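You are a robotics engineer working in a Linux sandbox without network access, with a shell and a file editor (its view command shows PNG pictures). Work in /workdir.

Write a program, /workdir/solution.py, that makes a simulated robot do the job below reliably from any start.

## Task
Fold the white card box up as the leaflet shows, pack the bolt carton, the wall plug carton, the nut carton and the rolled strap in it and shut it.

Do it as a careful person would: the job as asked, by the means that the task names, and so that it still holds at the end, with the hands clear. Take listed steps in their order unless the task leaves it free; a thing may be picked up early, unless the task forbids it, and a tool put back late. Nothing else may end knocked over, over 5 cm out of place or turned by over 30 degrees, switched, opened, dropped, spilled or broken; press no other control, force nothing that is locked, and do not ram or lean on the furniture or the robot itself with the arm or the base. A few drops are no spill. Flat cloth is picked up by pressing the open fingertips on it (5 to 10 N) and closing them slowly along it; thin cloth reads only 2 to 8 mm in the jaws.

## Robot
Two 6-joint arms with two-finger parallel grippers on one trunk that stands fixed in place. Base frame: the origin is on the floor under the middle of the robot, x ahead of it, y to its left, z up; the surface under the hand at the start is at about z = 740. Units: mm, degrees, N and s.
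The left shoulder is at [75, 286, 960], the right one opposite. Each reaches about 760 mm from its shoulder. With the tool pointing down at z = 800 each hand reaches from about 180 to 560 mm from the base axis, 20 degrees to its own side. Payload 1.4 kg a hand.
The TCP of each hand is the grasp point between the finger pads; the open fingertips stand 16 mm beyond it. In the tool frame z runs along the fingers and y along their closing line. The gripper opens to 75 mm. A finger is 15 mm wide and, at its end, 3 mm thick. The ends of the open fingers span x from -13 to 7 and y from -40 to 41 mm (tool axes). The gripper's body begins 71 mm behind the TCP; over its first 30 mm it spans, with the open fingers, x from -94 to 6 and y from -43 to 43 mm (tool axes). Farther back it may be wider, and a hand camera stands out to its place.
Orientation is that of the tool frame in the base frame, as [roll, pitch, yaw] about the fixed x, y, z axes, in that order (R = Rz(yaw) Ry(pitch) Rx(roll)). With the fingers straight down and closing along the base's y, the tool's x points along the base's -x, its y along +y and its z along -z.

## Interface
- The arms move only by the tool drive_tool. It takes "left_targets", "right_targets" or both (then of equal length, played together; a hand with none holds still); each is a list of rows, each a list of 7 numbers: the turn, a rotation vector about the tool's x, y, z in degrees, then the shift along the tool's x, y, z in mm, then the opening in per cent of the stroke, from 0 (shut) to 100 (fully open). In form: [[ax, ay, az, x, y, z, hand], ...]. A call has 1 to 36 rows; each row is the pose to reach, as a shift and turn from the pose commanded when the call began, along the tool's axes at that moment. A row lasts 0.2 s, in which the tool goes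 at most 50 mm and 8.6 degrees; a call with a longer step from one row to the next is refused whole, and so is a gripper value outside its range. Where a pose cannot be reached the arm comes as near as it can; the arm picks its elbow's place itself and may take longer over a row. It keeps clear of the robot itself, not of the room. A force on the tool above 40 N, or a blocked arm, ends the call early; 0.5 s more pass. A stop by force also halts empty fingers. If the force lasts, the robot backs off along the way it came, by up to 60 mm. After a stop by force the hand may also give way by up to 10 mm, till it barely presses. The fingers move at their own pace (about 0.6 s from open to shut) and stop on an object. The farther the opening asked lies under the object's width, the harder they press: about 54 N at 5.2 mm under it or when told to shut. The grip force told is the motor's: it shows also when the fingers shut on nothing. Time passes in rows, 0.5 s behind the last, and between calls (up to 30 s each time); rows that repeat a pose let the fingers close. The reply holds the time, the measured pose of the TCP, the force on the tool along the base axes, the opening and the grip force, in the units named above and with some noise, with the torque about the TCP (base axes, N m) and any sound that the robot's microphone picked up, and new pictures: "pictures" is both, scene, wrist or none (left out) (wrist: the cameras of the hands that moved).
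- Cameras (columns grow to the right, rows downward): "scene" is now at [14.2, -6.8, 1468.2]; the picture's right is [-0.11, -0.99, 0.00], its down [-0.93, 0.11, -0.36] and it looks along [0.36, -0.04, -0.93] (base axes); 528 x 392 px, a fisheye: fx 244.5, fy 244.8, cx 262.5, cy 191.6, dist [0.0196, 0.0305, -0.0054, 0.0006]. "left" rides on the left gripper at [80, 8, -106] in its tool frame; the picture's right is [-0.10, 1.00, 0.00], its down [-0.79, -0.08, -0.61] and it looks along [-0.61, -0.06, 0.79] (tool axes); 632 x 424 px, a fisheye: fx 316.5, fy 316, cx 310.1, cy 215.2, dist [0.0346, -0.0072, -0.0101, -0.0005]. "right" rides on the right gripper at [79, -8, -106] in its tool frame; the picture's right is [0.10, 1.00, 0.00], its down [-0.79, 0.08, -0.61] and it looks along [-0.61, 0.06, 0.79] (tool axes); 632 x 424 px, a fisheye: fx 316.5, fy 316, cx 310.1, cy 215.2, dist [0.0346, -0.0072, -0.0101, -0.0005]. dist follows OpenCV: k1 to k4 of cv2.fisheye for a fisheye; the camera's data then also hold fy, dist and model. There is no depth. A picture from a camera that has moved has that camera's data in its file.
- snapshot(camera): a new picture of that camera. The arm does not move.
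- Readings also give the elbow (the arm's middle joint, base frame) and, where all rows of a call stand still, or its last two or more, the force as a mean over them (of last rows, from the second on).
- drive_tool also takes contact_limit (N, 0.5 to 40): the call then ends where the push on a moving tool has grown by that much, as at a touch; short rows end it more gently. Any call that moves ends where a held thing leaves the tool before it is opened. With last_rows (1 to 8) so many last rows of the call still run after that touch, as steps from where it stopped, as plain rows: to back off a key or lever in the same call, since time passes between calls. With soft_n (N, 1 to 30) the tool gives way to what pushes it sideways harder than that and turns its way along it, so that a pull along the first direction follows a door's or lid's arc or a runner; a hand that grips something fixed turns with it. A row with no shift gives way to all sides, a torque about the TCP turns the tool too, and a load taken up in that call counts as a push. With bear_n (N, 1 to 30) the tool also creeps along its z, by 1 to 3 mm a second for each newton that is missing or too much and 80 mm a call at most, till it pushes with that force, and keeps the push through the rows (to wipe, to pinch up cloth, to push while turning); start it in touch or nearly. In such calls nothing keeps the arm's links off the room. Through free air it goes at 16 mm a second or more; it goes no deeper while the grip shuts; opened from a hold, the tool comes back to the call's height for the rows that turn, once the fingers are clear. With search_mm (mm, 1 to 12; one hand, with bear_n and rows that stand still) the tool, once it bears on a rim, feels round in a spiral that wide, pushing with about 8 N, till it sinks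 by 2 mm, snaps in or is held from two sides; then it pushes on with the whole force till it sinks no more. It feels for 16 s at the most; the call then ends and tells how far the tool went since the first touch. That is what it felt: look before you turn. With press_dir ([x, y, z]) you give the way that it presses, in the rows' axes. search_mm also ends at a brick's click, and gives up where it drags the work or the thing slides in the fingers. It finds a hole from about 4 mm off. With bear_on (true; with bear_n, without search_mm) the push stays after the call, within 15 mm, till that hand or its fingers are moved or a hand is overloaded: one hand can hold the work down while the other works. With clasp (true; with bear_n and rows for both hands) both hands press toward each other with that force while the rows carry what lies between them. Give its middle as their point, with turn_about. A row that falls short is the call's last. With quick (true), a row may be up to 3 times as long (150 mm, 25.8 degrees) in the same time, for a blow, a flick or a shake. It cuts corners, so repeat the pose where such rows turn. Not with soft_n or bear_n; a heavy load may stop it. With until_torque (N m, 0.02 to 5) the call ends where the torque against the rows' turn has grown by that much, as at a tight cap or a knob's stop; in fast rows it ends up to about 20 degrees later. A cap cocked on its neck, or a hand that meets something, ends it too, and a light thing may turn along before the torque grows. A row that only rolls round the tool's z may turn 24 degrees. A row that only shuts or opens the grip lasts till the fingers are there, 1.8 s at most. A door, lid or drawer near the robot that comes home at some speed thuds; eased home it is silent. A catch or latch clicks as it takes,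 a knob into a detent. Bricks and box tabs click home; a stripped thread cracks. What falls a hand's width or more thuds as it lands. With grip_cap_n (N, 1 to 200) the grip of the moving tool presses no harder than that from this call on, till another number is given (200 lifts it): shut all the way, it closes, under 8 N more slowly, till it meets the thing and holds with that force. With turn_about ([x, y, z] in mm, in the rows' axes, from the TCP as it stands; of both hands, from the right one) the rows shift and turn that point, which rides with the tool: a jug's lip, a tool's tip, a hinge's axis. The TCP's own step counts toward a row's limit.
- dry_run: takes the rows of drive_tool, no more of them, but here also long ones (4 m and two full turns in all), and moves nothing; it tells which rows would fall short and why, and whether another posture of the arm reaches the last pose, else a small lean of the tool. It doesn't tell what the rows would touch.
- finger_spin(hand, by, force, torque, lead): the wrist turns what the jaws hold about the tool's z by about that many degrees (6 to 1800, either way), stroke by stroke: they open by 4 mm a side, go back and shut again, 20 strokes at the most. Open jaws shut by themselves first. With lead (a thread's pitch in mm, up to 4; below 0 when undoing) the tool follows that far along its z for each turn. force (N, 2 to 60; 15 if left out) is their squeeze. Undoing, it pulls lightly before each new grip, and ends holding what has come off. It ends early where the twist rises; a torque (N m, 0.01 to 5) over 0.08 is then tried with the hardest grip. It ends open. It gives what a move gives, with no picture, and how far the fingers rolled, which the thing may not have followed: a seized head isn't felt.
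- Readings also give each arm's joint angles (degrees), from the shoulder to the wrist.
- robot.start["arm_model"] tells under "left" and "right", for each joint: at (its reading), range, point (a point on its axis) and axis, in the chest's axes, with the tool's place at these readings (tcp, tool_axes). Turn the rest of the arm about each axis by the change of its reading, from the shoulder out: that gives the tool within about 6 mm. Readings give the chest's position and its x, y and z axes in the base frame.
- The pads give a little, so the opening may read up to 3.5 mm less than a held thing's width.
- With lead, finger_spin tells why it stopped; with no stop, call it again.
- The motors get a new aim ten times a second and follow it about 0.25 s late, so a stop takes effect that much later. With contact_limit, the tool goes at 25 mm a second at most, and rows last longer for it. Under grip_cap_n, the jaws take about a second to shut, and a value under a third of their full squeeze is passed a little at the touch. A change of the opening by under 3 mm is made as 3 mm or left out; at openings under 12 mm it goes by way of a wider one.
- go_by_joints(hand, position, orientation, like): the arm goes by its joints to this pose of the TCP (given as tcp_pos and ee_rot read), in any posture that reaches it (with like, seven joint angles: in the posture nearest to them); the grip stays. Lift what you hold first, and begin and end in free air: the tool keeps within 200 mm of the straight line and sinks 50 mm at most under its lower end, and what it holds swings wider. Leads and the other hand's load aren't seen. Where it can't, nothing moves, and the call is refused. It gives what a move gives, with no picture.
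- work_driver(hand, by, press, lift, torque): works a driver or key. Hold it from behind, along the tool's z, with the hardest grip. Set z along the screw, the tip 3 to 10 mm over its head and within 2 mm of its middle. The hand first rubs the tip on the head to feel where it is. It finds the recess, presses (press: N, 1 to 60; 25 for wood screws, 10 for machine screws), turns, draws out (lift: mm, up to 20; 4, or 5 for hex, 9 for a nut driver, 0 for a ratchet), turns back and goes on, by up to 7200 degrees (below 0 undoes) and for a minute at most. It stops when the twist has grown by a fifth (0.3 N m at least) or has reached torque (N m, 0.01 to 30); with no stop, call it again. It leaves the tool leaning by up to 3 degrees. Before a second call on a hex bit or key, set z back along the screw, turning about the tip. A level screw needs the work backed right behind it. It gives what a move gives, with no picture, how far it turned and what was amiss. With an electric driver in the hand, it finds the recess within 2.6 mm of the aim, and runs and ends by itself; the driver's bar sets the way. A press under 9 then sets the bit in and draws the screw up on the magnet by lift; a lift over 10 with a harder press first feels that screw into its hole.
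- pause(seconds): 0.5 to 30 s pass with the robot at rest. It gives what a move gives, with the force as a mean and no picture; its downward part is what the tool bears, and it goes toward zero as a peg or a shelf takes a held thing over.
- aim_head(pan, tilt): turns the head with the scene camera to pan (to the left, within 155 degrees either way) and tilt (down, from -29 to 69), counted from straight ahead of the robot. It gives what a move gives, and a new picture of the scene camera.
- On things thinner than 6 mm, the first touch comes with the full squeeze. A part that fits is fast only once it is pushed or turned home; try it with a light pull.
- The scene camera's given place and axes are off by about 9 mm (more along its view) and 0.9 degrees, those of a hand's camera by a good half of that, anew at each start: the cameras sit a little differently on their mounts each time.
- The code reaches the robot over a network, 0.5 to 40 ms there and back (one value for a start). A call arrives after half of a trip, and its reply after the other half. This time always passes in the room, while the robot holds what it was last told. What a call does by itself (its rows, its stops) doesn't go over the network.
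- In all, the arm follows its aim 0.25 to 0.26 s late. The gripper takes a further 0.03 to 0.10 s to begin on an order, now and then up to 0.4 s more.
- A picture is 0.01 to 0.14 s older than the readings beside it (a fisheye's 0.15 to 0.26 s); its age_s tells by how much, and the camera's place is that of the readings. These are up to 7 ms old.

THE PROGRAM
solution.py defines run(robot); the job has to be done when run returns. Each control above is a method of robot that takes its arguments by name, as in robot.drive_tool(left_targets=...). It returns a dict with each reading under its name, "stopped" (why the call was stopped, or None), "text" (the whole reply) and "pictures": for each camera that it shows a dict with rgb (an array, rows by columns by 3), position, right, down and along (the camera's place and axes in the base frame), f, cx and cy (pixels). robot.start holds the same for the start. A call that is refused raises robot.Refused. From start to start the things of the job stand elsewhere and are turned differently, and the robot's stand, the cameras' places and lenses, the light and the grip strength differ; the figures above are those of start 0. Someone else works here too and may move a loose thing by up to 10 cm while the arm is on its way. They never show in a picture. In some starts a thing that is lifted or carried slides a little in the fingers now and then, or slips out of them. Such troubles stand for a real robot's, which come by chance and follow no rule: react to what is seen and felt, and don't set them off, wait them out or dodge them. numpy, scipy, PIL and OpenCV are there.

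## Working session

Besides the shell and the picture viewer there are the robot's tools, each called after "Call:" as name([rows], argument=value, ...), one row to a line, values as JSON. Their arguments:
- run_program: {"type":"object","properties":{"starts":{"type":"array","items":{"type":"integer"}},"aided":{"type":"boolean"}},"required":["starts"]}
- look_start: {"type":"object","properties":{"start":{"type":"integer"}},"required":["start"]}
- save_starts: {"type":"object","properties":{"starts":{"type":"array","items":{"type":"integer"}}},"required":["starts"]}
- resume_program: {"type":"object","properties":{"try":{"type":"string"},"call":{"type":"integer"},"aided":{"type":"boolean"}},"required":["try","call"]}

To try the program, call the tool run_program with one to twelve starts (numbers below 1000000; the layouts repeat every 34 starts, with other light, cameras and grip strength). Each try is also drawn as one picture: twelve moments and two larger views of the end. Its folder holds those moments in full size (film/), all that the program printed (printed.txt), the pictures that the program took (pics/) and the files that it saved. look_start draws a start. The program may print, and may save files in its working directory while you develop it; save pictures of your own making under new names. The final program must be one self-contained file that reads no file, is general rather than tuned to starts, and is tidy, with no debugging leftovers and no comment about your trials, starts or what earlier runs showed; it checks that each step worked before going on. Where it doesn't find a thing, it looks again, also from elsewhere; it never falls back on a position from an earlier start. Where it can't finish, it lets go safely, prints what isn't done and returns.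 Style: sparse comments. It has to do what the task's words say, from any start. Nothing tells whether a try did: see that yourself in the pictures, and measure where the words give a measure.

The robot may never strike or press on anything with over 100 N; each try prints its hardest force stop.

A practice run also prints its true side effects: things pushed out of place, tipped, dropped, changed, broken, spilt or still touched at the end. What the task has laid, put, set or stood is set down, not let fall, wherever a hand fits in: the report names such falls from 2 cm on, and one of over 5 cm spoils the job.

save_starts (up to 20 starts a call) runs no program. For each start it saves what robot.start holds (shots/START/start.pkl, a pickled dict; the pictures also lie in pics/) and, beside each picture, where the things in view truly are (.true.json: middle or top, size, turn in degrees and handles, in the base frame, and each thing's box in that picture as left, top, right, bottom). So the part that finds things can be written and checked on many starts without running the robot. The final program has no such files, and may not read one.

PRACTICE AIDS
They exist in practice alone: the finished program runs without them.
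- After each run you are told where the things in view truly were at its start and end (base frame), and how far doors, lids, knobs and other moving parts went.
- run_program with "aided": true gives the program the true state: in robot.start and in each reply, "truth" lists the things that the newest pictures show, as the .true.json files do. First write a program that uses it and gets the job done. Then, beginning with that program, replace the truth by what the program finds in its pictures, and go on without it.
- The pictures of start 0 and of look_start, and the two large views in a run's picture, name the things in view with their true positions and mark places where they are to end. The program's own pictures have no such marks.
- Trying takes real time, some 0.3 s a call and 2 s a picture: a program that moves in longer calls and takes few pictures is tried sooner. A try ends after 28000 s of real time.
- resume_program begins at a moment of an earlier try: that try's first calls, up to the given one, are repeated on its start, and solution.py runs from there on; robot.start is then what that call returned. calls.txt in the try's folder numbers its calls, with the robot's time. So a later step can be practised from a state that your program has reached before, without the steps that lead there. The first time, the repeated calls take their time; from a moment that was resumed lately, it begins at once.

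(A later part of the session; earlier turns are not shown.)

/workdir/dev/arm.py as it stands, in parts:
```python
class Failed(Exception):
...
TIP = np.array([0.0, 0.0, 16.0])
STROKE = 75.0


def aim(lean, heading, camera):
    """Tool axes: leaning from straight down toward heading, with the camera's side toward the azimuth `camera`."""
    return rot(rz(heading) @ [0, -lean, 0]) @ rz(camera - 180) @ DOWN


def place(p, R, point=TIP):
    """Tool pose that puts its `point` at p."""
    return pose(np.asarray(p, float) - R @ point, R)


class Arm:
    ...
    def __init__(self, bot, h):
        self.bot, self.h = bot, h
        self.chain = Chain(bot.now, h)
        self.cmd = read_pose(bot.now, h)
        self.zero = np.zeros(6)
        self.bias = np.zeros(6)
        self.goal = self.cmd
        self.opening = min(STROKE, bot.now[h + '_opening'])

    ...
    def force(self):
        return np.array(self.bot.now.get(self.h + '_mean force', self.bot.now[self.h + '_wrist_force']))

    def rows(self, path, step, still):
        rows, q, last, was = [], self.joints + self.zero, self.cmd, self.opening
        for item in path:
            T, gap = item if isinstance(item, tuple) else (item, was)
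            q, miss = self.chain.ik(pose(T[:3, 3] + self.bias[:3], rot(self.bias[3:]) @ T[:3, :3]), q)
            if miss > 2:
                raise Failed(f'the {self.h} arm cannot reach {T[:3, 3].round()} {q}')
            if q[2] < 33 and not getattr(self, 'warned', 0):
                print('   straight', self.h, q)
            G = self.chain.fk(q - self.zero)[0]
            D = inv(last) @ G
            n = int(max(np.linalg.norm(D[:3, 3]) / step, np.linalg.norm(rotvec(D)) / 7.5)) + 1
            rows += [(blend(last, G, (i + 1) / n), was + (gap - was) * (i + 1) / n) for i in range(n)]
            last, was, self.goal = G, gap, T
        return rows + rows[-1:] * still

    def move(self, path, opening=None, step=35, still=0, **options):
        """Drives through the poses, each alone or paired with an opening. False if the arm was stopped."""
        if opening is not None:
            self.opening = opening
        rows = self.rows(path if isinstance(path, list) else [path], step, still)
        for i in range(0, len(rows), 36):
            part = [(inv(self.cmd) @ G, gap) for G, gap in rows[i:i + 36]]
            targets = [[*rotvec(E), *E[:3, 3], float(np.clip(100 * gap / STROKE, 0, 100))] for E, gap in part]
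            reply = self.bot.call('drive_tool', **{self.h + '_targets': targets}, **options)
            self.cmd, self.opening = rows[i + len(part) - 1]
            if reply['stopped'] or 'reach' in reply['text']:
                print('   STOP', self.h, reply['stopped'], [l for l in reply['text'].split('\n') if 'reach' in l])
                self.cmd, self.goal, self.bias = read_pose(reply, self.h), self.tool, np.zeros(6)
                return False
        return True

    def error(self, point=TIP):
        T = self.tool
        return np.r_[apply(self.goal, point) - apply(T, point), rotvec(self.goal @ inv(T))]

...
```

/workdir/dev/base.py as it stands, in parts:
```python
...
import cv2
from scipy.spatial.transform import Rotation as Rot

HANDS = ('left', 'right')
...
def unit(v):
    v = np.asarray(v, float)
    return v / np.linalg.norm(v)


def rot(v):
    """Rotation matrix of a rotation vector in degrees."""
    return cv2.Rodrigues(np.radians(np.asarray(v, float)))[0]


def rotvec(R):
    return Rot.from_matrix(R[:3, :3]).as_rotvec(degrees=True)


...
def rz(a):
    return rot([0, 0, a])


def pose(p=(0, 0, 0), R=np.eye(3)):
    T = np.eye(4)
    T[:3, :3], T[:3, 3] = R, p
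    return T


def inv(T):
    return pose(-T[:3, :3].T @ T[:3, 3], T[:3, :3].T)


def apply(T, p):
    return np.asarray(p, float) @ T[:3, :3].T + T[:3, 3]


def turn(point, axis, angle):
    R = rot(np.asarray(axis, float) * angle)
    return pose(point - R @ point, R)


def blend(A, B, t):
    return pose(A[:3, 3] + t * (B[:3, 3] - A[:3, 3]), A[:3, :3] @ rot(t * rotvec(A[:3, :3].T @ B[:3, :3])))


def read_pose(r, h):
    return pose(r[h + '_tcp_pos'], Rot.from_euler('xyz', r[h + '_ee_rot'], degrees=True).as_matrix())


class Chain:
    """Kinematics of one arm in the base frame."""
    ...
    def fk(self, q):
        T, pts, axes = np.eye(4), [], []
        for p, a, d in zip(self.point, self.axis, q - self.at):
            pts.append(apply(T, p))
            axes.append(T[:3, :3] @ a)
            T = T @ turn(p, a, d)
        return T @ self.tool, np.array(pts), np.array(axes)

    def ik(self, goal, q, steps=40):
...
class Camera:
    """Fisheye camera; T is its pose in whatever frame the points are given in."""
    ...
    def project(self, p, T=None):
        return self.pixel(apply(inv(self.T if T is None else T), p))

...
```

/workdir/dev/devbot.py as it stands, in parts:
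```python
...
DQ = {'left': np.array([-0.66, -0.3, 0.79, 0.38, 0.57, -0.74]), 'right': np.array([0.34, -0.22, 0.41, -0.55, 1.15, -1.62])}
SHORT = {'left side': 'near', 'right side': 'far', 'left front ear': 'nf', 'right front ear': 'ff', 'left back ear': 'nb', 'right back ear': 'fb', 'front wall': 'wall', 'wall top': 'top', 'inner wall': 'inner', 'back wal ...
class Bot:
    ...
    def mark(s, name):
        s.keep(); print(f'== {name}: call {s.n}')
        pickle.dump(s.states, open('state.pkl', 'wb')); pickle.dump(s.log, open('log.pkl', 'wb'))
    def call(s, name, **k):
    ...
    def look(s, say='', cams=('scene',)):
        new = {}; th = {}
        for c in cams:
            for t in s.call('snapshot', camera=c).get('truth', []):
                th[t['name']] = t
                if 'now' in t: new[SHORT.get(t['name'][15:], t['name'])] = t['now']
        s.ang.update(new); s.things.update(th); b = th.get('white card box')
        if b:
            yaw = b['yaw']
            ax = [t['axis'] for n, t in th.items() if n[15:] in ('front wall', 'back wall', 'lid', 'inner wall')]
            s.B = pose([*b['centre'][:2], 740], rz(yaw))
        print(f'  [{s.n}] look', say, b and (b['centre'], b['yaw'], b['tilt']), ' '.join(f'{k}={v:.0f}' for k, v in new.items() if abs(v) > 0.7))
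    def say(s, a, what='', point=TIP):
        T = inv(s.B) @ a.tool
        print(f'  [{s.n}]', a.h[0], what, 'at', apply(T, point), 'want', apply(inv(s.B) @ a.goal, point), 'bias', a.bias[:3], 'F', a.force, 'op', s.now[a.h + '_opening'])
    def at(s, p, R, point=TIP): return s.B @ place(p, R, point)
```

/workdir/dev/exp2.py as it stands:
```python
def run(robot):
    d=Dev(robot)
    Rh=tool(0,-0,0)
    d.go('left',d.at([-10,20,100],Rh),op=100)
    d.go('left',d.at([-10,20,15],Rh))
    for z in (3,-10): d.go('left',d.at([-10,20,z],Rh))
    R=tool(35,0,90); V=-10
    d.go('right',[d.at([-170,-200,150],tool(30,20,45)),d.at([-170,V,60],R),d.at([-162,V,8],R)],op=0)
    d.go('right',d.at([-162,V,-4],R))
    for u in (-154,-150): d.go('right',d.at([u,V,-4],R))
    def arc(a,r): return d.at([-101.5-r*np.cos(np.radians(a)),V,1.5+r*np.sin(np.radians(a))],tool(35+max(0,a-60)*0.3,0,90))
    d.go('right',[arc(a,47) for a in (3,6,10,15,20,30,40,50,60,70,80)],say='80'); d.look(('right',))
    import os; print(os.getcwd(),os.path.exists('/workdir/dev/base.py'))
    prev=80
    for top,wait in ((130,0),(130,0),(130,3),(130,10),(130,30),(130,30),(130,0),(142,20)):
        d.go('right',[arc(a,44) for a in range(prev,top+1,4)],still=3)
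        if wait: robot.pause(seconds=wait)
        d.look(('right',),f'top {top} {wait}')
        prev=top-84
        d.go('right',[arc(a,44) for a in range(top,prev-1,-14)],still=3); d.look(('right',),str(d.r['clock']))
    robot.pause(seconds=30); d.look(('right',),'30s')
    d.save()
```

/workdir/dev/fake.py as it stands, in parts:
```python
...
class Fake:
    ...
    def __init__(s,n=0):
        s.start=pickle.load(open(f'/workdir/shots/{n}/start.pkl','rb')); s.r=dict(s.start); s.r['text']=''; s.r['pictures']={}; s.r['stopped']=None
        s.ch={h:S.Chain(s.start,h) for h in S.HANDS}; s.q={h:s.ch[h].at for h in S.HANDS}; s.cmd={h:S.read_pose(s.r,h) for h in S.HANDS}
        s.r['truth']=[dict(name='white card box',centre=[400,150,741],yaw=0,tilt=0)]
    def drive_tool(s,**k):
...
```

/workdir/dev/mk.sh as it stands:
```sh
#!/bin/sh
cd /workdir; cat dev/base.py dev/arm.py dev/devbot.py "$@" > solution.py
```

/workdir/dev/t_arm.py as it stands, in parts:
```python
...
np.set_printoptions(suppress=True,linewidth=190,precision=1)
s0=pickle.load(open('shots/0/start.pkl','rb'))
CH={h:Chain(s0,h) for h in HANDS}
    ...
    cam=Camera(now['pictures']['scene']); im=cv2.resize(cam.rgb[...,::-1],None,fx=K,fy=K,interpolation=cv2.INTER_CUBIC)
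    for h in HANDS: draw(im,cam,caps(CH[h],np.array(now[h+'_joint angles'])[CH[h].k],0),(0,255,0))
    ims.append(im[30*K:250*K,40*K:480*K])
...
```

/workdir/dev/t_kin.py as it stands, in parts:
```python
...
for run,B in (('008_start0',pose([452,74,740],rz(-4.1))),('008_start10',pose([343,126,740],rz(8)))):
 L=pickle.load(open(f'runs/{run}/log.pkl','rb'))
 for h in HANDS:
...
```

View /workdir/pics/m.png

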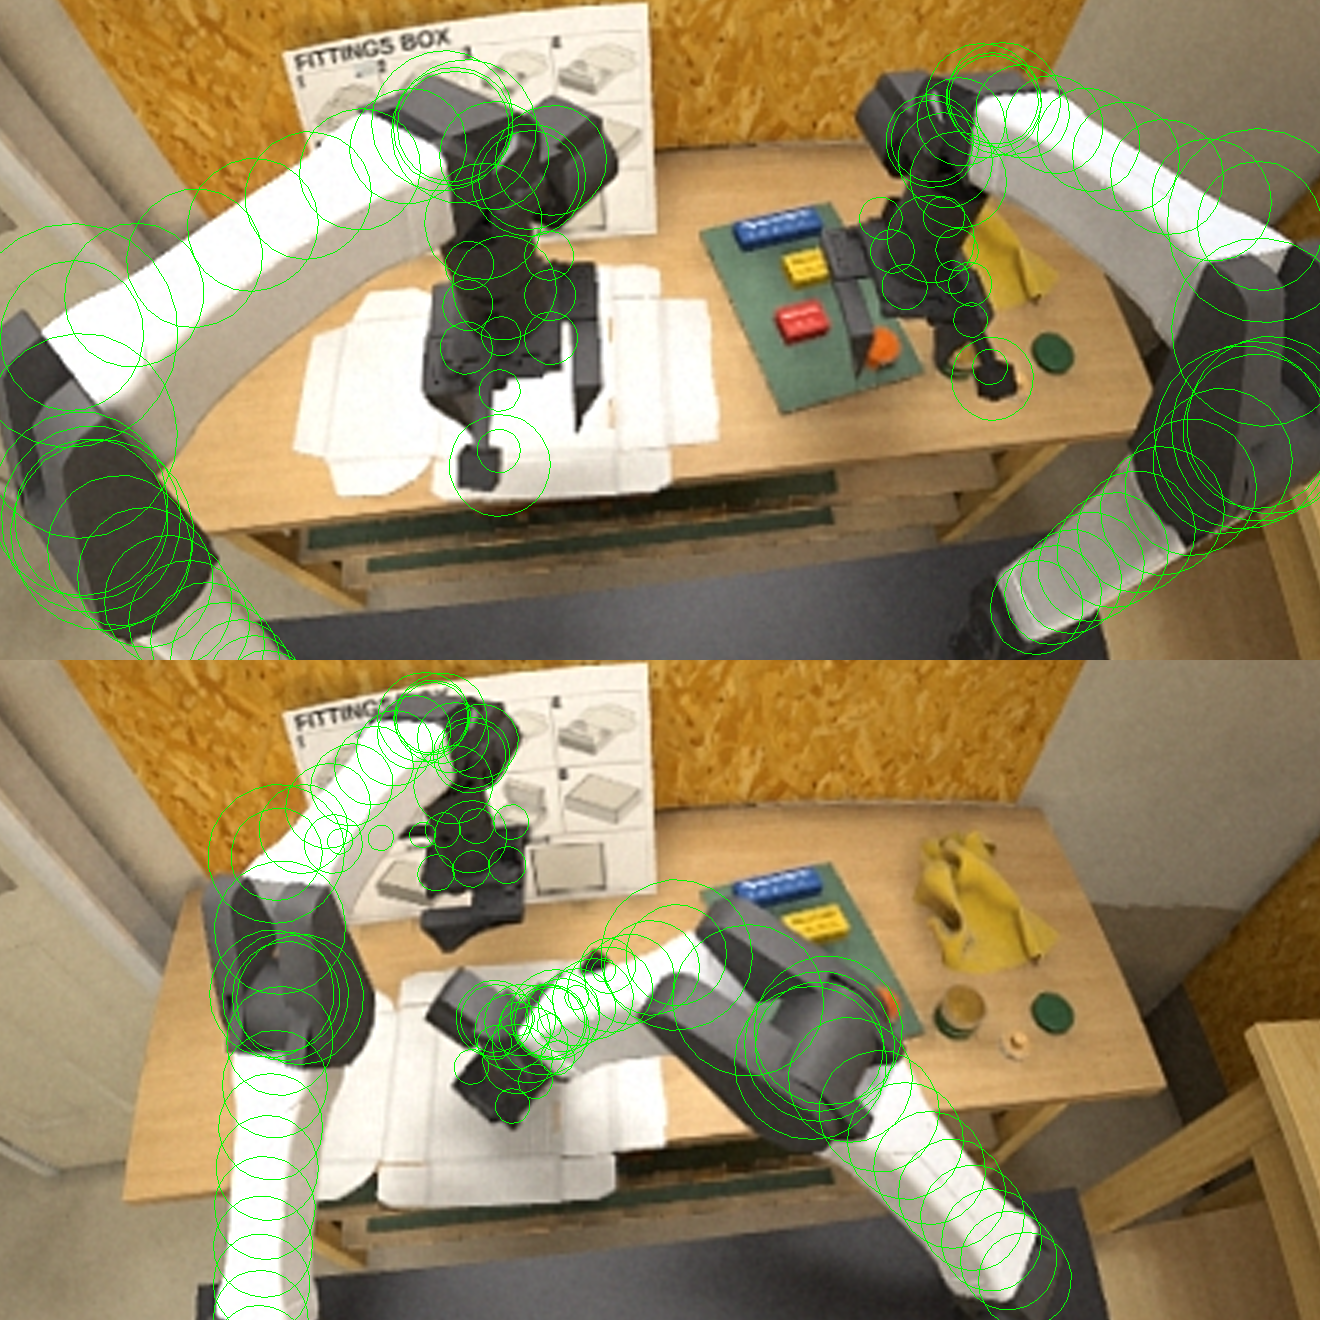

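```bash
cd /workdir; cat > dev/t_k.py <<'E'
import pickle,sys,numpy as np
sys.path.insert(0,'dev')
from base import *
np.set_printoptions(suppress=True,linewidth=190,precision=2)
s0=pickle.load(open('shots/0/start.pkl','rb'))
CH={h:Chain(s0,h) for h in HANDS}
D=[]
for run in sys.argv[1:]:
    L=pickle.load(open(f'runs/{run}/log.pkl','rb'))
    for l,l2 in zip(L,L[1:]):
        if l['name']!='drive_tool' or l['now']['stopped']: continue
        h='left' if 'left_targets' in l['args'] else 'right'
        n=l['now']; c=CH[h]; q=np.array(n[h+'_joint angles'])[c.k]
        if q[2]<45: continue
        T,p,a=c.fk(q); qc,e=c.ik(l2['cmd'][h]@inv(read_pose(n,h))@T,q)
        F=np.array(n[h+'_wrist_force']); M=np.array(n[h+'_wrist_torque'])
        tau=np.cross(a,T[:3,3]-p)@F/1000+a@M
        if e<0.5: D.append(np.r_[qc-q,tau])
D=np.array(D); print(len(D))
for j in range(6):
    x,y=D[:,6+j],D[:,j]; A=np.c_[x,np.ones(len(x))]; k=np.linalg.lstsq(A,y,rcond=None)[0]; k2=np.linalg.lstsq(np.c_[y,np.ones(len(x))],x,rcond=None)[0]
    print(j+1,'deg/Nm',k,'inverse',round(1/k2[0],2),'res',(y-A@k).std().round(2),'tau range',x.min().round(2),x.max().round(2))
ims=[]
for j in range(6):
    im=np.full((260,260,3),255,'uint8'); x,y=D[:,6+j],D[:,j]; sx,sy=np.abs(x).max(),np.abs(y).max()
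    cv2.line(im,(130,0),(130,260),(200,200,200)); cv2.line(im,(0,130),(260,130),(200,200,200))
    for a,b in zip(x,y): cv2.circle(im,(int(130+120*a/sx),int(130-120*b/sy)),2,(200,0,0),-1)
    cv2.putText(im,f'j{j+1} {sx:.1f}Nm {sy:.1f}deg',(3,14),0,0.45,(0,0,255)); ims.append(im)
cv2.imwrite('pics/m.png',np.hstack(ims))
E
python3 dev/t_k.py 015_start0 017_start0
```

```text
86
1 deg/Nm [-0.21 -0.04] inverse -0.25 res 0.13 tau range -6.48 0.62
2 deg/Nm [-0.21 -0.06] inverse -0.34 res 0.3 tau range -7.79 1.37
3 deg/Nm [-0.02 -0.03] inverse -6.85 res 0.32 tau range -3.29 1.44
4 deg/Nm [-1.99 -0.48] inverse -2.56 res 0.86 tau range -1.98 2.28
5 deg/Nm [-2.85 -0.41] inverse -3.38 res 0.45 tau range -0.7 1.09
6 deg/Nm [-4.91 -0.04] inverse -7.23 res 0.46 tau range -0.42 0.12
```

View /workdir/pics/m.png

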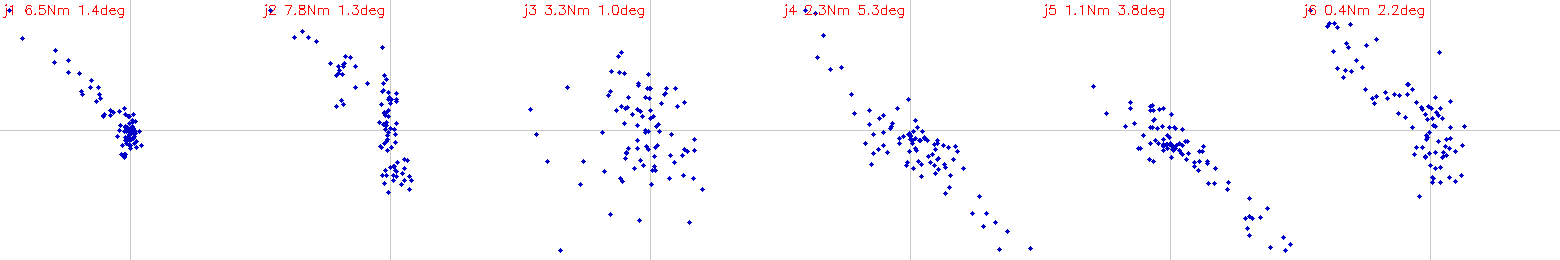

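```bash
cd /workdir; cat > dev/t_grip.py <<'E'
import pickle,sys,numpy as np
sys.path.insert(0,'dev')
from base import *
L=pickle.load(open('runs/014_start0/log.pkl','rb'))
s0=pickle.load(open('shots/0/start.pkl','rb'))
DQ = {'left': np.array([-0.66, -0.3, 0.79, 0.38, 0.57, -0.74]), 'right': np.array([0.34, -0.22, 0.41, -0.55, 1.15, -1.62])}
def true(n,h):
    c=Chain(s0,h); q=np.array(n[h+'_joint angles'])[c.k]; return c.fk(q+DQ[h])[0]@inv(c.fk(q)[0])
ims=[]
for k in (26,49):
    n=[l for l in L if l['n']==k][0]['now']; cam=Camera(n['pictures']['left']); cam.T=true(n,'left')@cam.T
    T=true(n,'right')@read_pose(n,'right')
    im=(255*(cam.rgb/255.)**0.5).astype('uint8')[...,::-1]; K=3
    im=cv2.resize(im,None,fx=K,fy=K,interpolation=cv2.INTER_CUBIC)
    for x in range(-100,21,20):
        for z in range(-140,21,20):
            uv=cam.project(apply(T,[x,0,z-4])); cv2.circle(im,tuple(np.int32(uv*K+1)),2 if x else 4,(0,0,255) if z!=20 else (0,255,0),-1)
    print(apply(inv(T),cam.T[:3,3]))
    ims.append(im[150*K:,:260*K][::-1,::-1])
cv2.imwrite('pics/m.png',np.hstack(ims))
E
python3 dev/t_grip.py
```

```text
[  -9.89184954 -271.09646928 -128.36287171]
[ -12.42952028 -206.34892126  -49.61947715]
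```

View /workdir/pics/m.png

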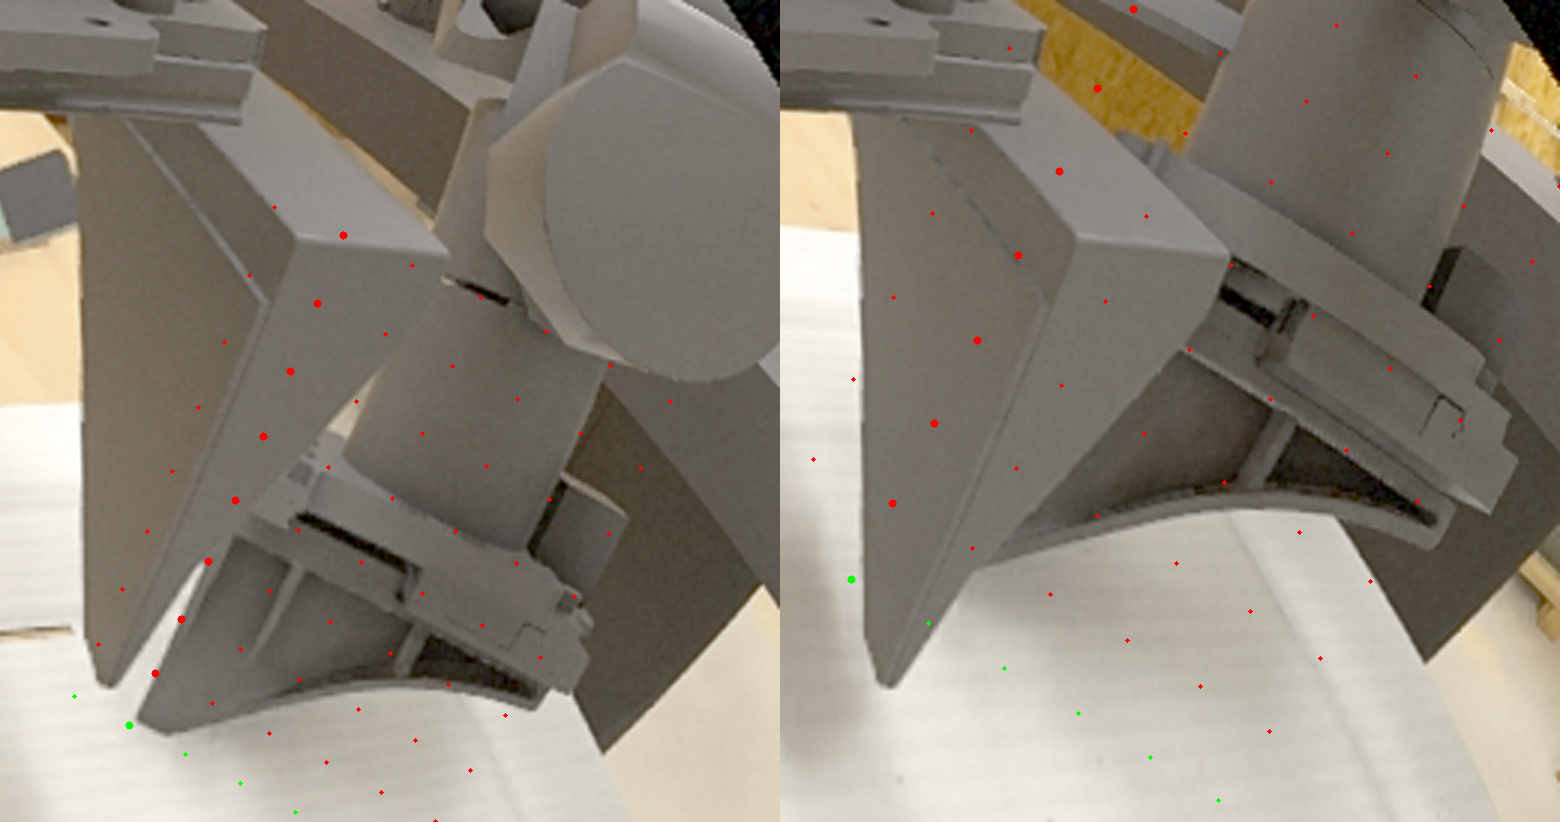

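```bash
cd /workdir; cat > dev/model.py <<'E'


# The blank, in its own frame: origin under the middle of the floor, x across, y toward the lid.
CARD = 3.0


def mirrored(half):
    return half + [(-x, y) for x, y in half[::-1]]


def make_panels():
    """name: (parent, point on the crease, crease axis, outline)"""
    p = {'floor': (None, (0, 0), (1, 0), mirrored([(101.5, -76.5), (101.5, 76.5)])),
         'wall': ('floor', (0, -76.6), (-1, 0), mirrored([(98, -129.6), (98, -76.6)])),
         'top': ('wall', (0, -129.6), (-1, 0), mirrored([(98, -136.3), (98, -129.6)])),
         'inner': ('top', (0, -136.3), (-1, 0), mirrored([(40, -187.5), (41, -190), (73, -190), (74, -187.5),
                                                          (96, -187.5), (98, -136.3)])),
         'back': ('floor', (0, 76.6), (1, 0), mirrored([(98, 76.6), (98, 129.9)])),
         'lid': ('back', (0, 129.9), (1, 0), mirrored([(97, 129.9), (97, 273)])),
         'flap': ('lid', (0, 273), (1, 0), mirrored([(93, 273), (81, 318)]))}
    for s, end in ((-1, 'near'), (1, 'far')):
        def shape(points, t=1):
            points = [(s * x, t * y) for x, y in points]
            return points[::s * t]
        p[end + ' side'] = ('floor', (s * 101.5, 0), (0, -s),
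                            shape([(101.5, -74), (154.5, -74), (154.5, 74), (101.5, 74)]))
        for t, which in ((-1, 'front'), (1, 'back')):
            p[f'{end} {which} ear'] = (end + ' side', (0, t * 73.2), (t, 0),
                                       shape([(104, 73.2), (153, 73.2), (153, 113), (143, 132), (104, 132)], t))
        p[end + ' wing'] = ('lid', (s * 97, 0), (0, -s),
                            shape([(97, 135), (110, 139), (122, 150), (133, 166), (142, 186), (142, 249), (97, 266)]))
    return {k: (parent, np.r_[at, CARD / 2], np.r_[axis, 0.0], np.array(outline, float))
            for k, (parent, at, axis, outline) in p.items()}


PANELS = make_panels()


def unfold(frame, angles):
    """Pose of each panel: it takes points of the flat blank to where they now are."""
    poses = {}
    for name, (parent, at, axis, _) in PANELS.items():
        poses[name] = frame if parent is None else poses[parent] @ turn(at, axis, angles.get(name, 0))
    return poses


def outline_distance(outline, p):
    """Distance of plane points from a polygon, negative inside."""
    a, d = outline, np.roll(outline, -1, 0) - outline
    w = p[:, None] - a
    t = np.clip((w * d).sum(2) / (d * d).sum(1), 0, 1)
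    gap = np.linalg.norm(w - t[..., None] * d, axis=2).min(1)
    spans = (w[..., 1] >= 0) != (w[..., 1] >= d[:, 1])
    beyond = (w[..., 0] * d[:, 1] - w[..., 1] * d[:, 0]) * d[:, 1] < 0
    return np.where((spans & beyond).sum(1) % 2, -gap, gap)


def beads(capsules):
    """Rows of x, y, z, radius along capsules."""
    return np.vstack([np.c_[np.linspace(a, b, n), np.linspace(*np.broadcast_to(r, 2), n)]
                      for a, b, r in capsules for n in [int(np.linalg.norm(np.subtract(b, a)) / np.min(r) / 0.8) + 2]])


def hand_beads(opening):
    parts = [((x, -32, z), (x, 32, z), 12) for x in (-84, -64, -44, -24, -5) for z in (-82, -93)]
    parts += [((-44, 0, -110), (-44, 0, -150), 31), ((-10, 0, -112), (75, 0, -122), 11), ((88, -6, -118), (88, 6, -118), 20)]
    for s in (-1, 1):
        for z, back in ((14, -5), (8, -10), (1, -15), (-7, -20), (-16, -25), (-26, -32), (-37, -42), (-48, -55), (-60, -80)):
            r = 1.5 + 0.125 * (16 - z)
            y = s * (opening / 2 + r)
            parts.append(((7 - r, y, z), (back + r, y, z), r))
    return beads(parts)


def arm_beads(chain, q, opening):
    """Spheres that fill the arm and the hand, in the base frame."""
    T, p, axis = chain.fk(q)
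    along = rot(13.7 * axis[2]) @ unit(p[3] - p[2])
    knee = p[3] - 195 * along
    arm = beads([(p[0], p[1], 45), (p[1], p[2], 34), (p[2], knee, 46), (knee, p[3], 28), (p[2], p[3], 28),
                 (p[3] - 6 * axis[3], p[3] + 6 * axis[3], 35), (p[3], p[4], 30), (p[4] - 45 * axis[4], p[4] + 35 * axis[4], 35)])
    hand = hand_beads(opening)
    return np.vstack([arm, np.c_[apply(T, hand[:, :3]), hand[:, 3]]])


def bead_gap(a, b):
    return (cdist(a[:, :3], b[:, :3]) - a[:, 3:] - b[:, 3]).min()


def card_gaps(balls, poses):
    """Least clearance between the spheres and each panel."""
    gaps = {}
    for name, T in poses.items():
        p = apply(inv(T), balls[:, :3])
        side = np.maximum(outline_distance(PANELS[name][3], p[:, :2]), 0)
        gaps[name] = (np.hypot(side, np.maximum(np.abs(p[:, 2] - CARD / 2) - CARD / 2, 0)) - balls[:, 3]).min()
    return gaps
E
python3 - <<'E'
s=open('/workdir/dev/base.py').read()
s=s.replace("from scipy.spatial.transform","from scipy.spatial.distance import cdist\nfrom scipy.spatial.transform")
open('/workdir/dev/base.py','w').write(s)
s=open('/workdir/dev/arm.py').read()
a=s.index("    def rows(self"); b=s.index("    def error(")
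s=s[:a]+'''    def rows(self, path, openings, forces, point, step):
        rows, q, last, was = [], self.joints + self.zero, self.cmd, self.opening
        for T, gap, F in zip(path, openings, forces):
            q, miss = self.chain.ik(pose(T[:3, 3] + self.bias[:3], rot(self.bias[3:]) @ T[:3, :3]), q)
            if miss > 2:
                raise Failed(f'the {self.h} arm cannot reach {T[:3, 3].round()} {q}')
            if q[2] < 33:
                print('   straight', self.h, q)
            _, pts, axes = self.chain.fk(q)
            give = SOFT * (np.cross(axes, apply(T, point) - pts) @ F) / 1000
            G = self.chain.fk(np.clip(q - self.zero + give, self.chain.lo, self.chain.hi))[0]
            D = inv(last) @ G
            n = int(max(np.linalg.norm(D[:3, 3]) / step, np.linalg.norm(rotvec(D)) / 7.5)) + 1
            rows += [(blend(last, G, (i + 1) / n), was + (gap - was) * (i + 1) / n) for i in range(n)]
            last, was = G, gap
        return rows

    def move(self, path, opening=None, force=(0, 0, 0), point=TIP, step=35, still=0, **options):
        """Drives through the poses, leaning on the joints so as to push with `force` at `point` there."""
        path = path if isinstance(path, list) else [path]
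        if np.ndim(opening) == 0 and opening is not None:
            self.opening = opening
        openings = np.broadcast_to(self.opening if opening is None else opening, len(path))
        forces = np.broadcast_to(force, (len(path), 3))
        rows = self.rows(path, openings, forces, point, step)
        rows += rows[-1:] * still
        self.goal, self.push, self.point = path[-1], forces[-1], point
        for i in range(0, len(rows), 36):
            part = [(inv(self.cmd) @ G, gap) for G, gap in rows[i:i + 36]]
            targets = [[*rotvec(E), *E[:3, 3], float(np.clip(100 * gap / STROKE, 0, 100))] for E, gap in part]
            reply = self.bot.call('drive_tool', **{self.h + '_targets': targets}, **options)
            self.cmd, self.opening = rows[i + len(part) - 1]
            if reply['stopped'] or 'reach' in reply['text']:
                print('   STOP', self.h, reply['stopped'], [l for l in reply['text'].split('\\n') if 'reach' in l])
                self.cmd, self.goal, self.bias = read_pose(reply, self.h), self.tool, np.zeros(6)
                return False
        return True

    def error(self):
        T = self.tool
        return np.r_[apply(self.goal, self.point) - apply(T, self.point), rotvec(self.goal @ inv(T))]

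    def trim(self, gain=(1, 1, 1), cap=25):
        """Adds what the soft joints fell short by to the commands that follow."""
        e = self.error()
        e[3:] *= 0.5
        shift = e[:3] * gain + np.cross(np.radians(e[3:]), -self.goal[:3, :3] @ self.point)
        self.bias = np.clip(self.bias + np.r_[shift, e[3:]], -np.repeat([cap, 4], 3), np.repeat([cap, 4], 3))

    def settle(self, tol=1.5, tries=4, gain=(1, 1, 1), cap=25):
        for _ in range(tries):
            if np.linalg.norm(self.error()[:3] * gain) < tol:
                break
            self.trim(gain, cap)
            self.move(self.goal, force=self.push, point=self.point)

    def beads(self):
        return arm_beads(self.chain, self.joints + self.zero, self.opening)
'''
s=s.replace("STROKE = 75.0","STROKE = 75.0\nSOFT = np.array([0.19, 0.19, 0.19, 2.3, 3.0, 5.7])  # degrees per N m")
s=s.replace("        self.goal = self.cmd\n","        self.goal, self.push, self.point = self.cmd, np.zeros(3), TIP\n")
open('/workdir/dev/arm.py','w').write(s)
s=open('/workdir/dev/devbot.py').read()
s=s.replace("def say(s, a, what='', point=TIP):\n        T = inv(s.B) @ a.tool","def say(s, a, what=''):\n        point = a.point; T = inv(s.B) @ a.tool")
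s=s.replace("'left side': 'near', 'right side': 'far', 'left front ear': 'nf', 'right front ear': 'ff', 'left back ear': 'nb', 'right back ear': 'fb'","'left side': 'near side', 'right side': 'far side', 'left front ear': 'near front ear', 'right front ear': 'far front ear', 'left back ear': 'near back ear', 'right back ear': 'far back ear'").replace("'nw'","'near wing'").replace("'fw'","'far wing'")
s=s.replace("' '.join(f'{k}={v:.0f}'","' '.join(f'{k if \" \" not in k else \"\".join(w[0] for w in k.split())}={v:.0f}'")
s=s.replace("'op', s.now[a.h + '_opening'])","'op', s.now[a.h + '_opening'], 'gap', round(bead_gap(s.left.beads(), s.right.beads())))")
open('/workdir/dev/devbot.py','w').write(s)
E
sed -i 's#dev/base.py dev/arm.py#dev/base.py dev/model.py dev/arm.py#' dev/mk.sh
cat > dev/plan.py <<'E'
"""offline helpers"""
import sys,pickle,numpy as np
src=''.join(open(f'/workdir/dev/{f}.py').read() for f in ('base','model','arm'))
exec(src)
np.set_printoptions(suppress=True,linewidth=190,precision=0)
s0=pickle.load(open('/workdir/shots/0/start.pkl','rb'))
CH={h:Chain(s0,h) for h in HANDS}
def solve(h,T):
    c=CH[h]; p=T[:3,3]; az=np.degrees(np.arctan2(p[1]-c.point[0,1],p[0]-60))
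    best=None
    for roll in (0,80,-80):
        q,e=c.ik(T,[-az if h=='left' else az,45,80,40,90,roll],80)
        if best is None or e<best[1]-0.5: best=q,e
        if e<0.5: break
    return best
def margin(h,q): c=CH[h]; return min((q-c.lo).min(),(c.hi-q).min())
def body(h,T,op):
    q,e=solve(h,T); return q,e,arm_beads(CH[h],q,op)
E
cat > dev/t_p1.py <<'E'
exec(open('/workdir/dev/plan.py').read())
print(len(hand_beads(0)))
a=arm_beads(CH['left'],np.array([21.3,78.6,26.3,74.8,89.8,-75.1]),0); b=arm_beads(CH['right'],np.array([57.4,52.5,89,10.4,96.3,-80.1]),0); print('known collision',bead_gap(a,b))
for xc,yc in ((385,200),(385,275),(405,200)):
  B=pose([xc,yc,740]); print('--',xc,yc)
  Ls=[body('left',B@place([u,10,z],aim(0,0,c)),0) for c in (90,) for u,z in ((164,0),(120,45),(70,32))]
  print('L far',[(l[0],round(l[1])) for l in Ls])
  Ln=[body('left',B@place([u,10,z],aim(0,0,c)),0) for c in (90,) for u,z in ((-164,0),(-120,45),(-70,32))]
  print('L near',[(l[0],round(l[1])) for l in Ln])
  for lean,hd,cam in ((30,60,-30),(35,75,-15),(35,90,0),(35,90,180),(40,75,165),(35,60,150)):
    q,e,r=body('right',B@place([10,-55,3],aim(lean,hd,cam)),0)
    g=min(min(v for k,v in card_gaps(r[r[:,2]>752],unfold(B,{'near side':t,'far side':t})).items() if 'side' in k or 'ear' in k) for t in (60,90,110,135))
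    print(lean,hd,cam,q,round(e),'far',[round(bead_gap(l[2],r)) for l in Ls],'near',[round(bead_gap(l[2],r)) for l in Ln],'card',round(g))
E
python3 dev/t_p1.py
```

```text
224
known collision 8.74096074865163
-- 385 200
L far [(array([ 15.,  67.,  52.,  61.,  90., -75.]), 0), (array([ 17.,  51.,  72.,  57.,  90., -73.]), 0), (array([ 19.,  43.,  91.,  46.,  90., -71.]), 0)]
L near [(array([ 40.,  14., 150.,  16.,  90., -50.]), 0), (array([ 33.,  10., 139.,  31.,  90., -57.]), 0), (array([ 28.,  20., 129.,  31.,  90., -62.]), 0)]
30 60 -30 [ 57.  52.  90.   8.  89. -93.] 0 far [58, 56, 25] near [-22, -31, -56] card 4
35 75 -15 [  53.   50.   98.   -1.   78. -108.] 0 far [60, 47, 25] near [7, -18, -42] card 2
35 90 0 [  50.   51.   95.    6.   68. -118.] 22 far [43, 41, 16] near [31, 13, -25] card 11
35 90 180 [42. 63. 69. 23. 65. 48.] 0 far [16, 2, -6] near [30, 28, 23] card -1
40 75 165 [43. 56. 89.  0. 70. 64.] 0 far [41, 24, 18] near [20, 18, 10] card 10
35 60 150 [46. 53. 92.  1. 82. 78.] 0 far [57, 30, 16] near [-6, -14, -18] card 25
-- 385 275
L far [(array([  7.,  63.,  60.,  57.,  90., -83.]), 0), (array([  8.,  48.,  78.,  54.,  90., -82.]), 0), (array([  8.,  39.,  97.,  44.,  90., -82.]), 0)]
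L near [(array([ 20.,   8., 159.,  13.,  90., -70.]), 0), (array([ 16.,   4., 146.,  30.,  90., -74.]), 0), (array([ 13.,  16., 136.,  29.,  90., -77.]), 0)]
30 60 -30 [ 62.  65.  63.  22.  91. -89.] 0 far [60, 56, 25] near [-26, -43, -52] card 4
35 75 -15 [  58.   61.   75.   10.   81. -104.] 0 far [60, 47, 25] near [4, -21, -27] card 2
35 90 0 [  55.   62.   72.   16.   71. -118.] 6 far [34, 32, 18] near [33, 9, -17] card 11
35 90 180 [48. 80. 34. 38. 67. 53.] 0 far [16, 1, -2] near [41, 28, 23] card -1
40 75 165 [49. 66. 67. 10. 73. 69.] 0 far [41, 24, 18] near [20, 18, 10] card 10
35 60 150 [52. 64. 69. 12. 85. 83.] 0 far [57, 31, 15] near [-6, -14, -18] card 25
-- 405 200
L far [(array([ 15.,  76.,  35.,  70.,  90., -75.]), 0), (array([ 16.,  56.,  62.,  61.,  90., -74.]), 0), (array([ 18.,  46.,  84.,  49.,  90., -72.]), 0)]
L near [(array([ 37.,  17., 146.,  17.,  90., -53.]), 0), (array([ 31.,  13., 135.,  32.,  90., -59.]), 0), (array([ 26.,  23., 124.,  32.,  90., -64.]), 0)]
30 60 -30 [ 55.  54.  86.  10.  88. -94.] 0 far [38, 56, 25] near [-22, -31, -57] card 4
35 75 -15 [  51.   52.   94.    2.   77. -110.] 0 far [60, 47, 25] near [8, -17, -40] card 2
35 90 0 [  48.   53.   90.   10.   67. -118.] 27 far [46, 39, 15] near [30, 13, -22] card 12
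35 90 180 [40. 67. 61. 28. 64. 46.] 0 far [16, 2, -4] near [31, 28, 23] card -1
40 75 165 [41. 59. 83.  4. 69. 63.] 0 far [41, 25, 18] near [20, 18, 10] card 10
35 60 150 [44. 55. 87.  4. 81. 77.] 0 far [57, 29, 16] near [-6, -14, -18] card 25
```

```bash
cd /workdir; cat > dev/lib1.py <<'E'

UP = np.array([0, 0, 1.0])

def hold(b, a, p, R, opening, force=18, high=90):
    a.bias[:] = 0
    a.move([b.at([*p, high], R), b.at([*p, 12], R)], opening)
    a.settle(1.5)
    a.move([b.at([*p, 3], R)] * 3, force=[-UP * f for f in (3, force / 2, force)], step=10)
    b.say(a, 'hold')

def lift(a, dz=70):
    a.move(a.goal, point=a.point)
    a.bias[:] = 0
    a.move(pose([0, 0, dz]) @ a.goal)

def lowtip(R, opening):
    P = np.array([0, opening / 2 + 1.5, 15.])
    Q = P * [1, -1, 1]
    return P if (R @ P)[2] < (R @ Q)[2] else Q

def spring(t): return 0.004 * (0.37 * t + 5) / 0.05

def side_stroke(b, a, s, V, R, t0, t1, h, push, back=True):
    """edge stuck h above the tip"""
    out = np.array([s, 0, 0.]); hinge = np.array([s * 101.5, V, 1.5])
    Rb = b.B[:3, :3]
    def rad(t): return out * np.cos(np.radians(t)) + UP * np.sin(np.radians(t))
    def tip(t):
        e = hinge + 53 * rad(t) + out * (3 + 0.25 * h) - UP * h
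        if t > 90:
            e2 = hinge + (53 - h) * rad(t) + 4.5 * rad(t - 90)
            w = min(1, (t - 90) / 15); e = e * (1 - w) + w * e2
        return e
    def F(t): return Rb @ (-push * np.clip((80 - t) / 40, 0, 1) * rad(t) + (spring(t) if t > t0 + 3 else 0) * rad(t + 90))
    p0 = tip(t0) + 9 * out
    a.bias[:] = 0
    a.move([b.at(p0 + UP * 35, R), b.at([*p0[:2], max(7, p0[2])], R)], 0); a.settle(1.5)
    if t0 < 3:
        a.move([b.at(p0 * [1, 1, 0], R), b.at(tip(0) * [1, 1, 0], R)], force=[-3 * UP, Rb @ (-push * out - 2 * UP)], step=7)
    else:
        a.move([b.at(p0, R), b.at(tip(t0), R)], force=[0 * UP, F(t0)], step=7)
    b.say(a, 'at edge')
    ts = np.linspace(t0, t1, int((t1 - t0) / 8) + 2)
    a.move([b.at(tip(t), R) for t in ts], force=[F(t) for t in ts], step=12)
    b.say(a, f'{t1}')
    return tip
E
cat > dev/exp7.py <<'E'

def run(robot):
    b = Bot(robot); L, Rt = b.left, b.right
    b.B = pose([452, 74, 740], rz(-4.1))
    R = aim(0, 0, 180)
    hold(b, L, [0, 30], R, 75, 10)
    B1 = pose([390, 220, 740], rz(0))
    L.move(B1 @ inv(b.B) @ L.goal, force=[-1.5, 3.5, -10], step=12)
    L.settle(2, gain=(1, 1, 0)); b.say(L, 'dragged')
    lift(L, 110)
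    b.look('drag', ('left',))
    R = aim(0, 0, 90)
    L.move(b.at([-164, 10, 110], R), 0)
    Rh = aim(45, 85, 175)
    Rt.move(b.at([30, -120, 150], Rh), 0)
    hold(b, Rt, [30, -55], Rh, 0, 20, 60)
    b.look('held', ('scene',))
    b.mark('held')
    s = -1
    tip = side_stroke(b, L, s, 0, R, 0, 45, 1.5, 6); b.look('', ('left',))
    L.move([b.at(tip(t) + [s * (45 - t) / 3, 0, 0], R) for t in (35, 20)]); b.look('rest', ('left',))
    t0 = b.ang['near side']
    tip = side_stroke(b, L, s, 0, R, t0, 135, min(16, 53 * np.sin(np.radians(t0)) - 1), 4); b.look('', ('left',))
    L.settle(2); b.say(L); b.look('', ('left',)); b.call('pause', seconds=3)
    L.move([b.at(tip(t), R) for t in (120, 100, 80, 65)]); b.look('rest', ('left', 'scene'))
    b.mark('end')
E
dev/mk.sh dev/lib1.py dev/exp7.py; sed -i "s/centre=\[400,150,741\],yaw=0,tilt=0)\]/centre=[390,220,741],yaw=0,tilt=0)]+[dict(name='white card box '+k,now=20) for k in ('left side','right side')]/" dev/fake.py; python3 dev/fake.py | grep -v look | head
```

```text
== held: call 12
== end: call 28
```

Call:
run_program(starts=[0], aided=true)

```text
start 0: the program ran to its end; ended at 50 s after 44 calls; force stops 0; side effects: fittings box is still touched; picture: runs/019_start0/film.png
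truly, at the start (base frame, mm): white card box middle [452.0, 74.0, 741.0], turned -4.0 degrees; bolt carton middle [624.0, -226.0, 763.0], turned -79.0 degrees; white card box inside top [453.0, 76.0, 743.0], turned -4.0 degrees; wall plug carton middle [557.0, -260.0, 763.0], turned -79.0 degrees; nut carton middle [476.0, -225.0, 763.0], turned -79.0 degrees; rolled strap middle [431.0, -311.0, 763.0], turned -79.0 degrees; white card box left side middle [325.0, 84.0, 741.0], turned to 0.0 degrees (shut 90.0, open 0.0); white card box left front ear middle [318.0, -19.0, 741.0], turned to -0.0 degrees (shut 90.0, open 0.0); white card box left back ear middle [332.0, 186.0, 741.0], turned to 0.0 degrees (shut 90.0, open 0.0); wax tin middle [420.0, -415.0, 761.0], turned -90.0 degrees; white card box inner wall middle [441.0, -88.0, 741.0], turned to -0.0 degrees (shut 90.0, open 0.0); fittings board middle [522.0, -247.0, 746.0], turned -79.0 degrees; white card box wall top middle [443.0, -58.0, 741.0], turned to -0.0 degrees (shut 90.0, open 0.0); white card box front wall middle [445.0, -29.0, 741.0], turned to -0.0 degrees (shut 90.0, open 0.0); wax pad middle [380.0, -488.0, 750.0], turned -90.0 degrees; white card box back wall middle [460.0, 178.0, 741.0], turned to -0.0 degrees (shut 90.0, open 0.0)
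truly, at the end (base frame, mm): white card box middle [397.0, 191.0, 741.0], turned -3.0 degrees; white card box inside top [398.0, 193.0, 743.0], turned -3.0 degrees; wall plug carton middle [557.0, -260.0, 763.0], turned -79.0 degrees; nut carton middle [476.0, -225.0, 763.0], turned -79.0 degrees; rolled strap middle [431.0, -311.0, 763.0], turned -79.0 degrees; white card box front wall middle [392.0, 88.0, 741.0], turned to 0.0 degrees (shut 90.0, open 0.0); white card box left side middle [269.0, 198.0, 741.0], turned to -0.4 degrees (shut 90.0, open 0.0); white card box wall top middle [390.0, 58.0, 742.0], turned to 0.0 degrees (shut 90.0, open 0.0); white card box inner wall middle [389.0, 29.0, 742.0], turned to 0.0 degrees (shut 90.0, open 0.0); white card box right front ear middle [520.0, 82.0, 742.0], turned to 0.0 degrees (shut 90.0, open 0.0); white card box left back ear middle [275.0, 301.0, 741.0], turned to 0.1 degrees (shut 90.0, open 0.0); white card box right side middle [525.0, 184.0, 742.0], turned to 0.1 degrees (shut 90.0, open 0.0); white card box left front ear middle [264.0, 96.0, 741.0], turned to -0.0 degrees (shut 90.0, open 0.0); white card box back wall middle [403.0, 294.0, 741.0], turned to 0.0 degrees (shut 90.0, open 0.0); white card box right back ear middle [531.0, 287.0, 742.0], turned to 0.2 degrees (shut 90.0, open 0.0); white card box left lid wing middle [292.0, 402.0, 742.0], turned to 0.0 degrees (shut 90.0, open 0.0)
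truly, parts that move: white card box left side turns from 90 (shut) to 0 (open) degrees: 0 at the start, -0.4 to 0.2 on the way, -0.4 at the end; white card box left front ear turns from 90 (shut) to 0 (open) degrees: -0 at the start, -0 to -0 on the way, -0 at the end; white card box left back ear turns from 90 (shut) to 0 (open) degrees: 0 at the start, 0 to 0.1 on the way, 0.1 at the end; white card box inner wall turns from 90 (shut) to 0 (open) degrees: -0 at the start, -0 to -0 on the way, 0 at the end; white card box wall top turns from 90 (shut) to 0 (open) degrees: -0 at the start, -0 to -0 on the way, 0 at the end; white card box front wall turns from 90 (shut) to 0 (open) degrees: -0 at the start, -0 to -0 on the way, 0 at the end; white card box back wall turns from 90 (shut) to 0 (open) degrees: -0 at the start, -0 to -0 on the way, 0 at the end; white card box right side turns from 90 (shut) to 0 (open) degrees: 0 at the start, 0 to 0.1 on the way, 0.1 at the end
  [6] l hold at [-2.  30.6  1.8] want [ 0. 30.  3.] bias [-0.4 -0.7  2.3] F [0.6 0.8 5.5] op 74.8 gap 272
  [10] l dragged at [-76.  172.3   1.8] want [-74.4 171.1   3. ] bias [ 7.3 -8.1  2.3] F [-2.7  0.2  0.6] op 75.0 gap 399
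  [13] look drag ([397.0, 190.0, 741.0], -3.0, 0) 
  [21] r hold at [ 28.3 -58.4  -1.4] want [ 30. -55.   3.] bias [1.5 0.5 2.8] F [-1.4 -5.  20.1] op 0.0 gap 111
  [22] look held ([397.0, 191.0, 741.0], -3.0, 0) 
== held: call 22
  [27] l at edge at [-147.4   -1.6    2.6] want [-157.9    0.     0. ] bias [1.2 1.  1.1] F [-0.4  0.5  1. ] op 0.0 gap 46
  [28] l 45 at [-126.    -6.4   37.3] want [-142.4    0.    37.5] bias [1.2 1.  1.1] F [-0.1 -0.3 -1.8] op 0.0 gap 43
  [29] look  ([397.0, 191.0, 741.0], -3.0, 0) 
  [31] look rest ([397.0, 191.0, 741.0], -3.0, 0) 
  [35] l at edge at [-158.7   -0.8    1.3] want [-157.2    0.     0. ] bias [-0.6 -0.9  0.9] F [-4.2  0.6  0.5] op 0.0 gap 51
  [36] l 135 at [-60.7  -1.8  45.4] want [-66.4   0.   43. ] bias [-0.6 -0.9  0.9] F [-2.3  0.6  1.4] op 0.0 gap 42
  [37] look  ([397.0, 191.0, 741.0], -3.0, 0) 
  [39] l  at [-65.7  -0.   41.8] want [-66.4   0.   43. ] bias [-9.7  2.9 -1.3] F [0.1 0.2 0. ] op 0.0 gap 40
  [40] look  ([397.0, 191.0, 741.0], -3.0, 0) 
  [44] look rest ([397.0, 191.0, 741.0], -3.0, 0) 
== end: call 44
```

```bash
cd /workdir; python3 - <<'E'
s=open('dev/lib1.py').read()
s=s.replace("""    a.move([b.at([*p, 3], R)] * 3, force=[-UP * f for f in (3, force / 2, force)], step=10)
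""","""    a.move(b.at([*p, 0], R), force=-4 * UP, step=8)
    a.bias[2] = 0
    a.move([pose(-a.error()[2] * UP) @ a.goal] * 2, force=[-UP * force / 2, -UP * force], step=10)
""")
s=s.replace("""        a.move([b.at(p0 * [1, 1, 0], R), b.at(tip(0) * [1, 1, 0], R)], force=[-3 * UP, Rb @ (-push * out - 2 * UP)], step=7)
""","""        a.move(b.at([*p0[:2], -6], R), step=7); b.say(a, 'down')
        a.move([b.at([*tip(0)[:2], z], R) for z in (-6, -6, -4.5, -3, -1.5)], force=[-f * push * Rb @ out for f in (0.5, 1, 1, 1, 1)], step=15)
""")
open('dev/lib1.py','w').write(s)
s=open('dev/exp7.py').read()
s=s.replace("R, 75, 10)","R, 75, 14)").replace("force=[-1.5, 3.5, -10]","force=[-2, 5, -14]")
open('dev/exp7.py','w').write(s)
E
dev/mk.sh dev/lib1.py dev/exp7.py; python3 dev/fake.py | grep -v look | head
```

```text
== held: call 14
== end: call 31
```

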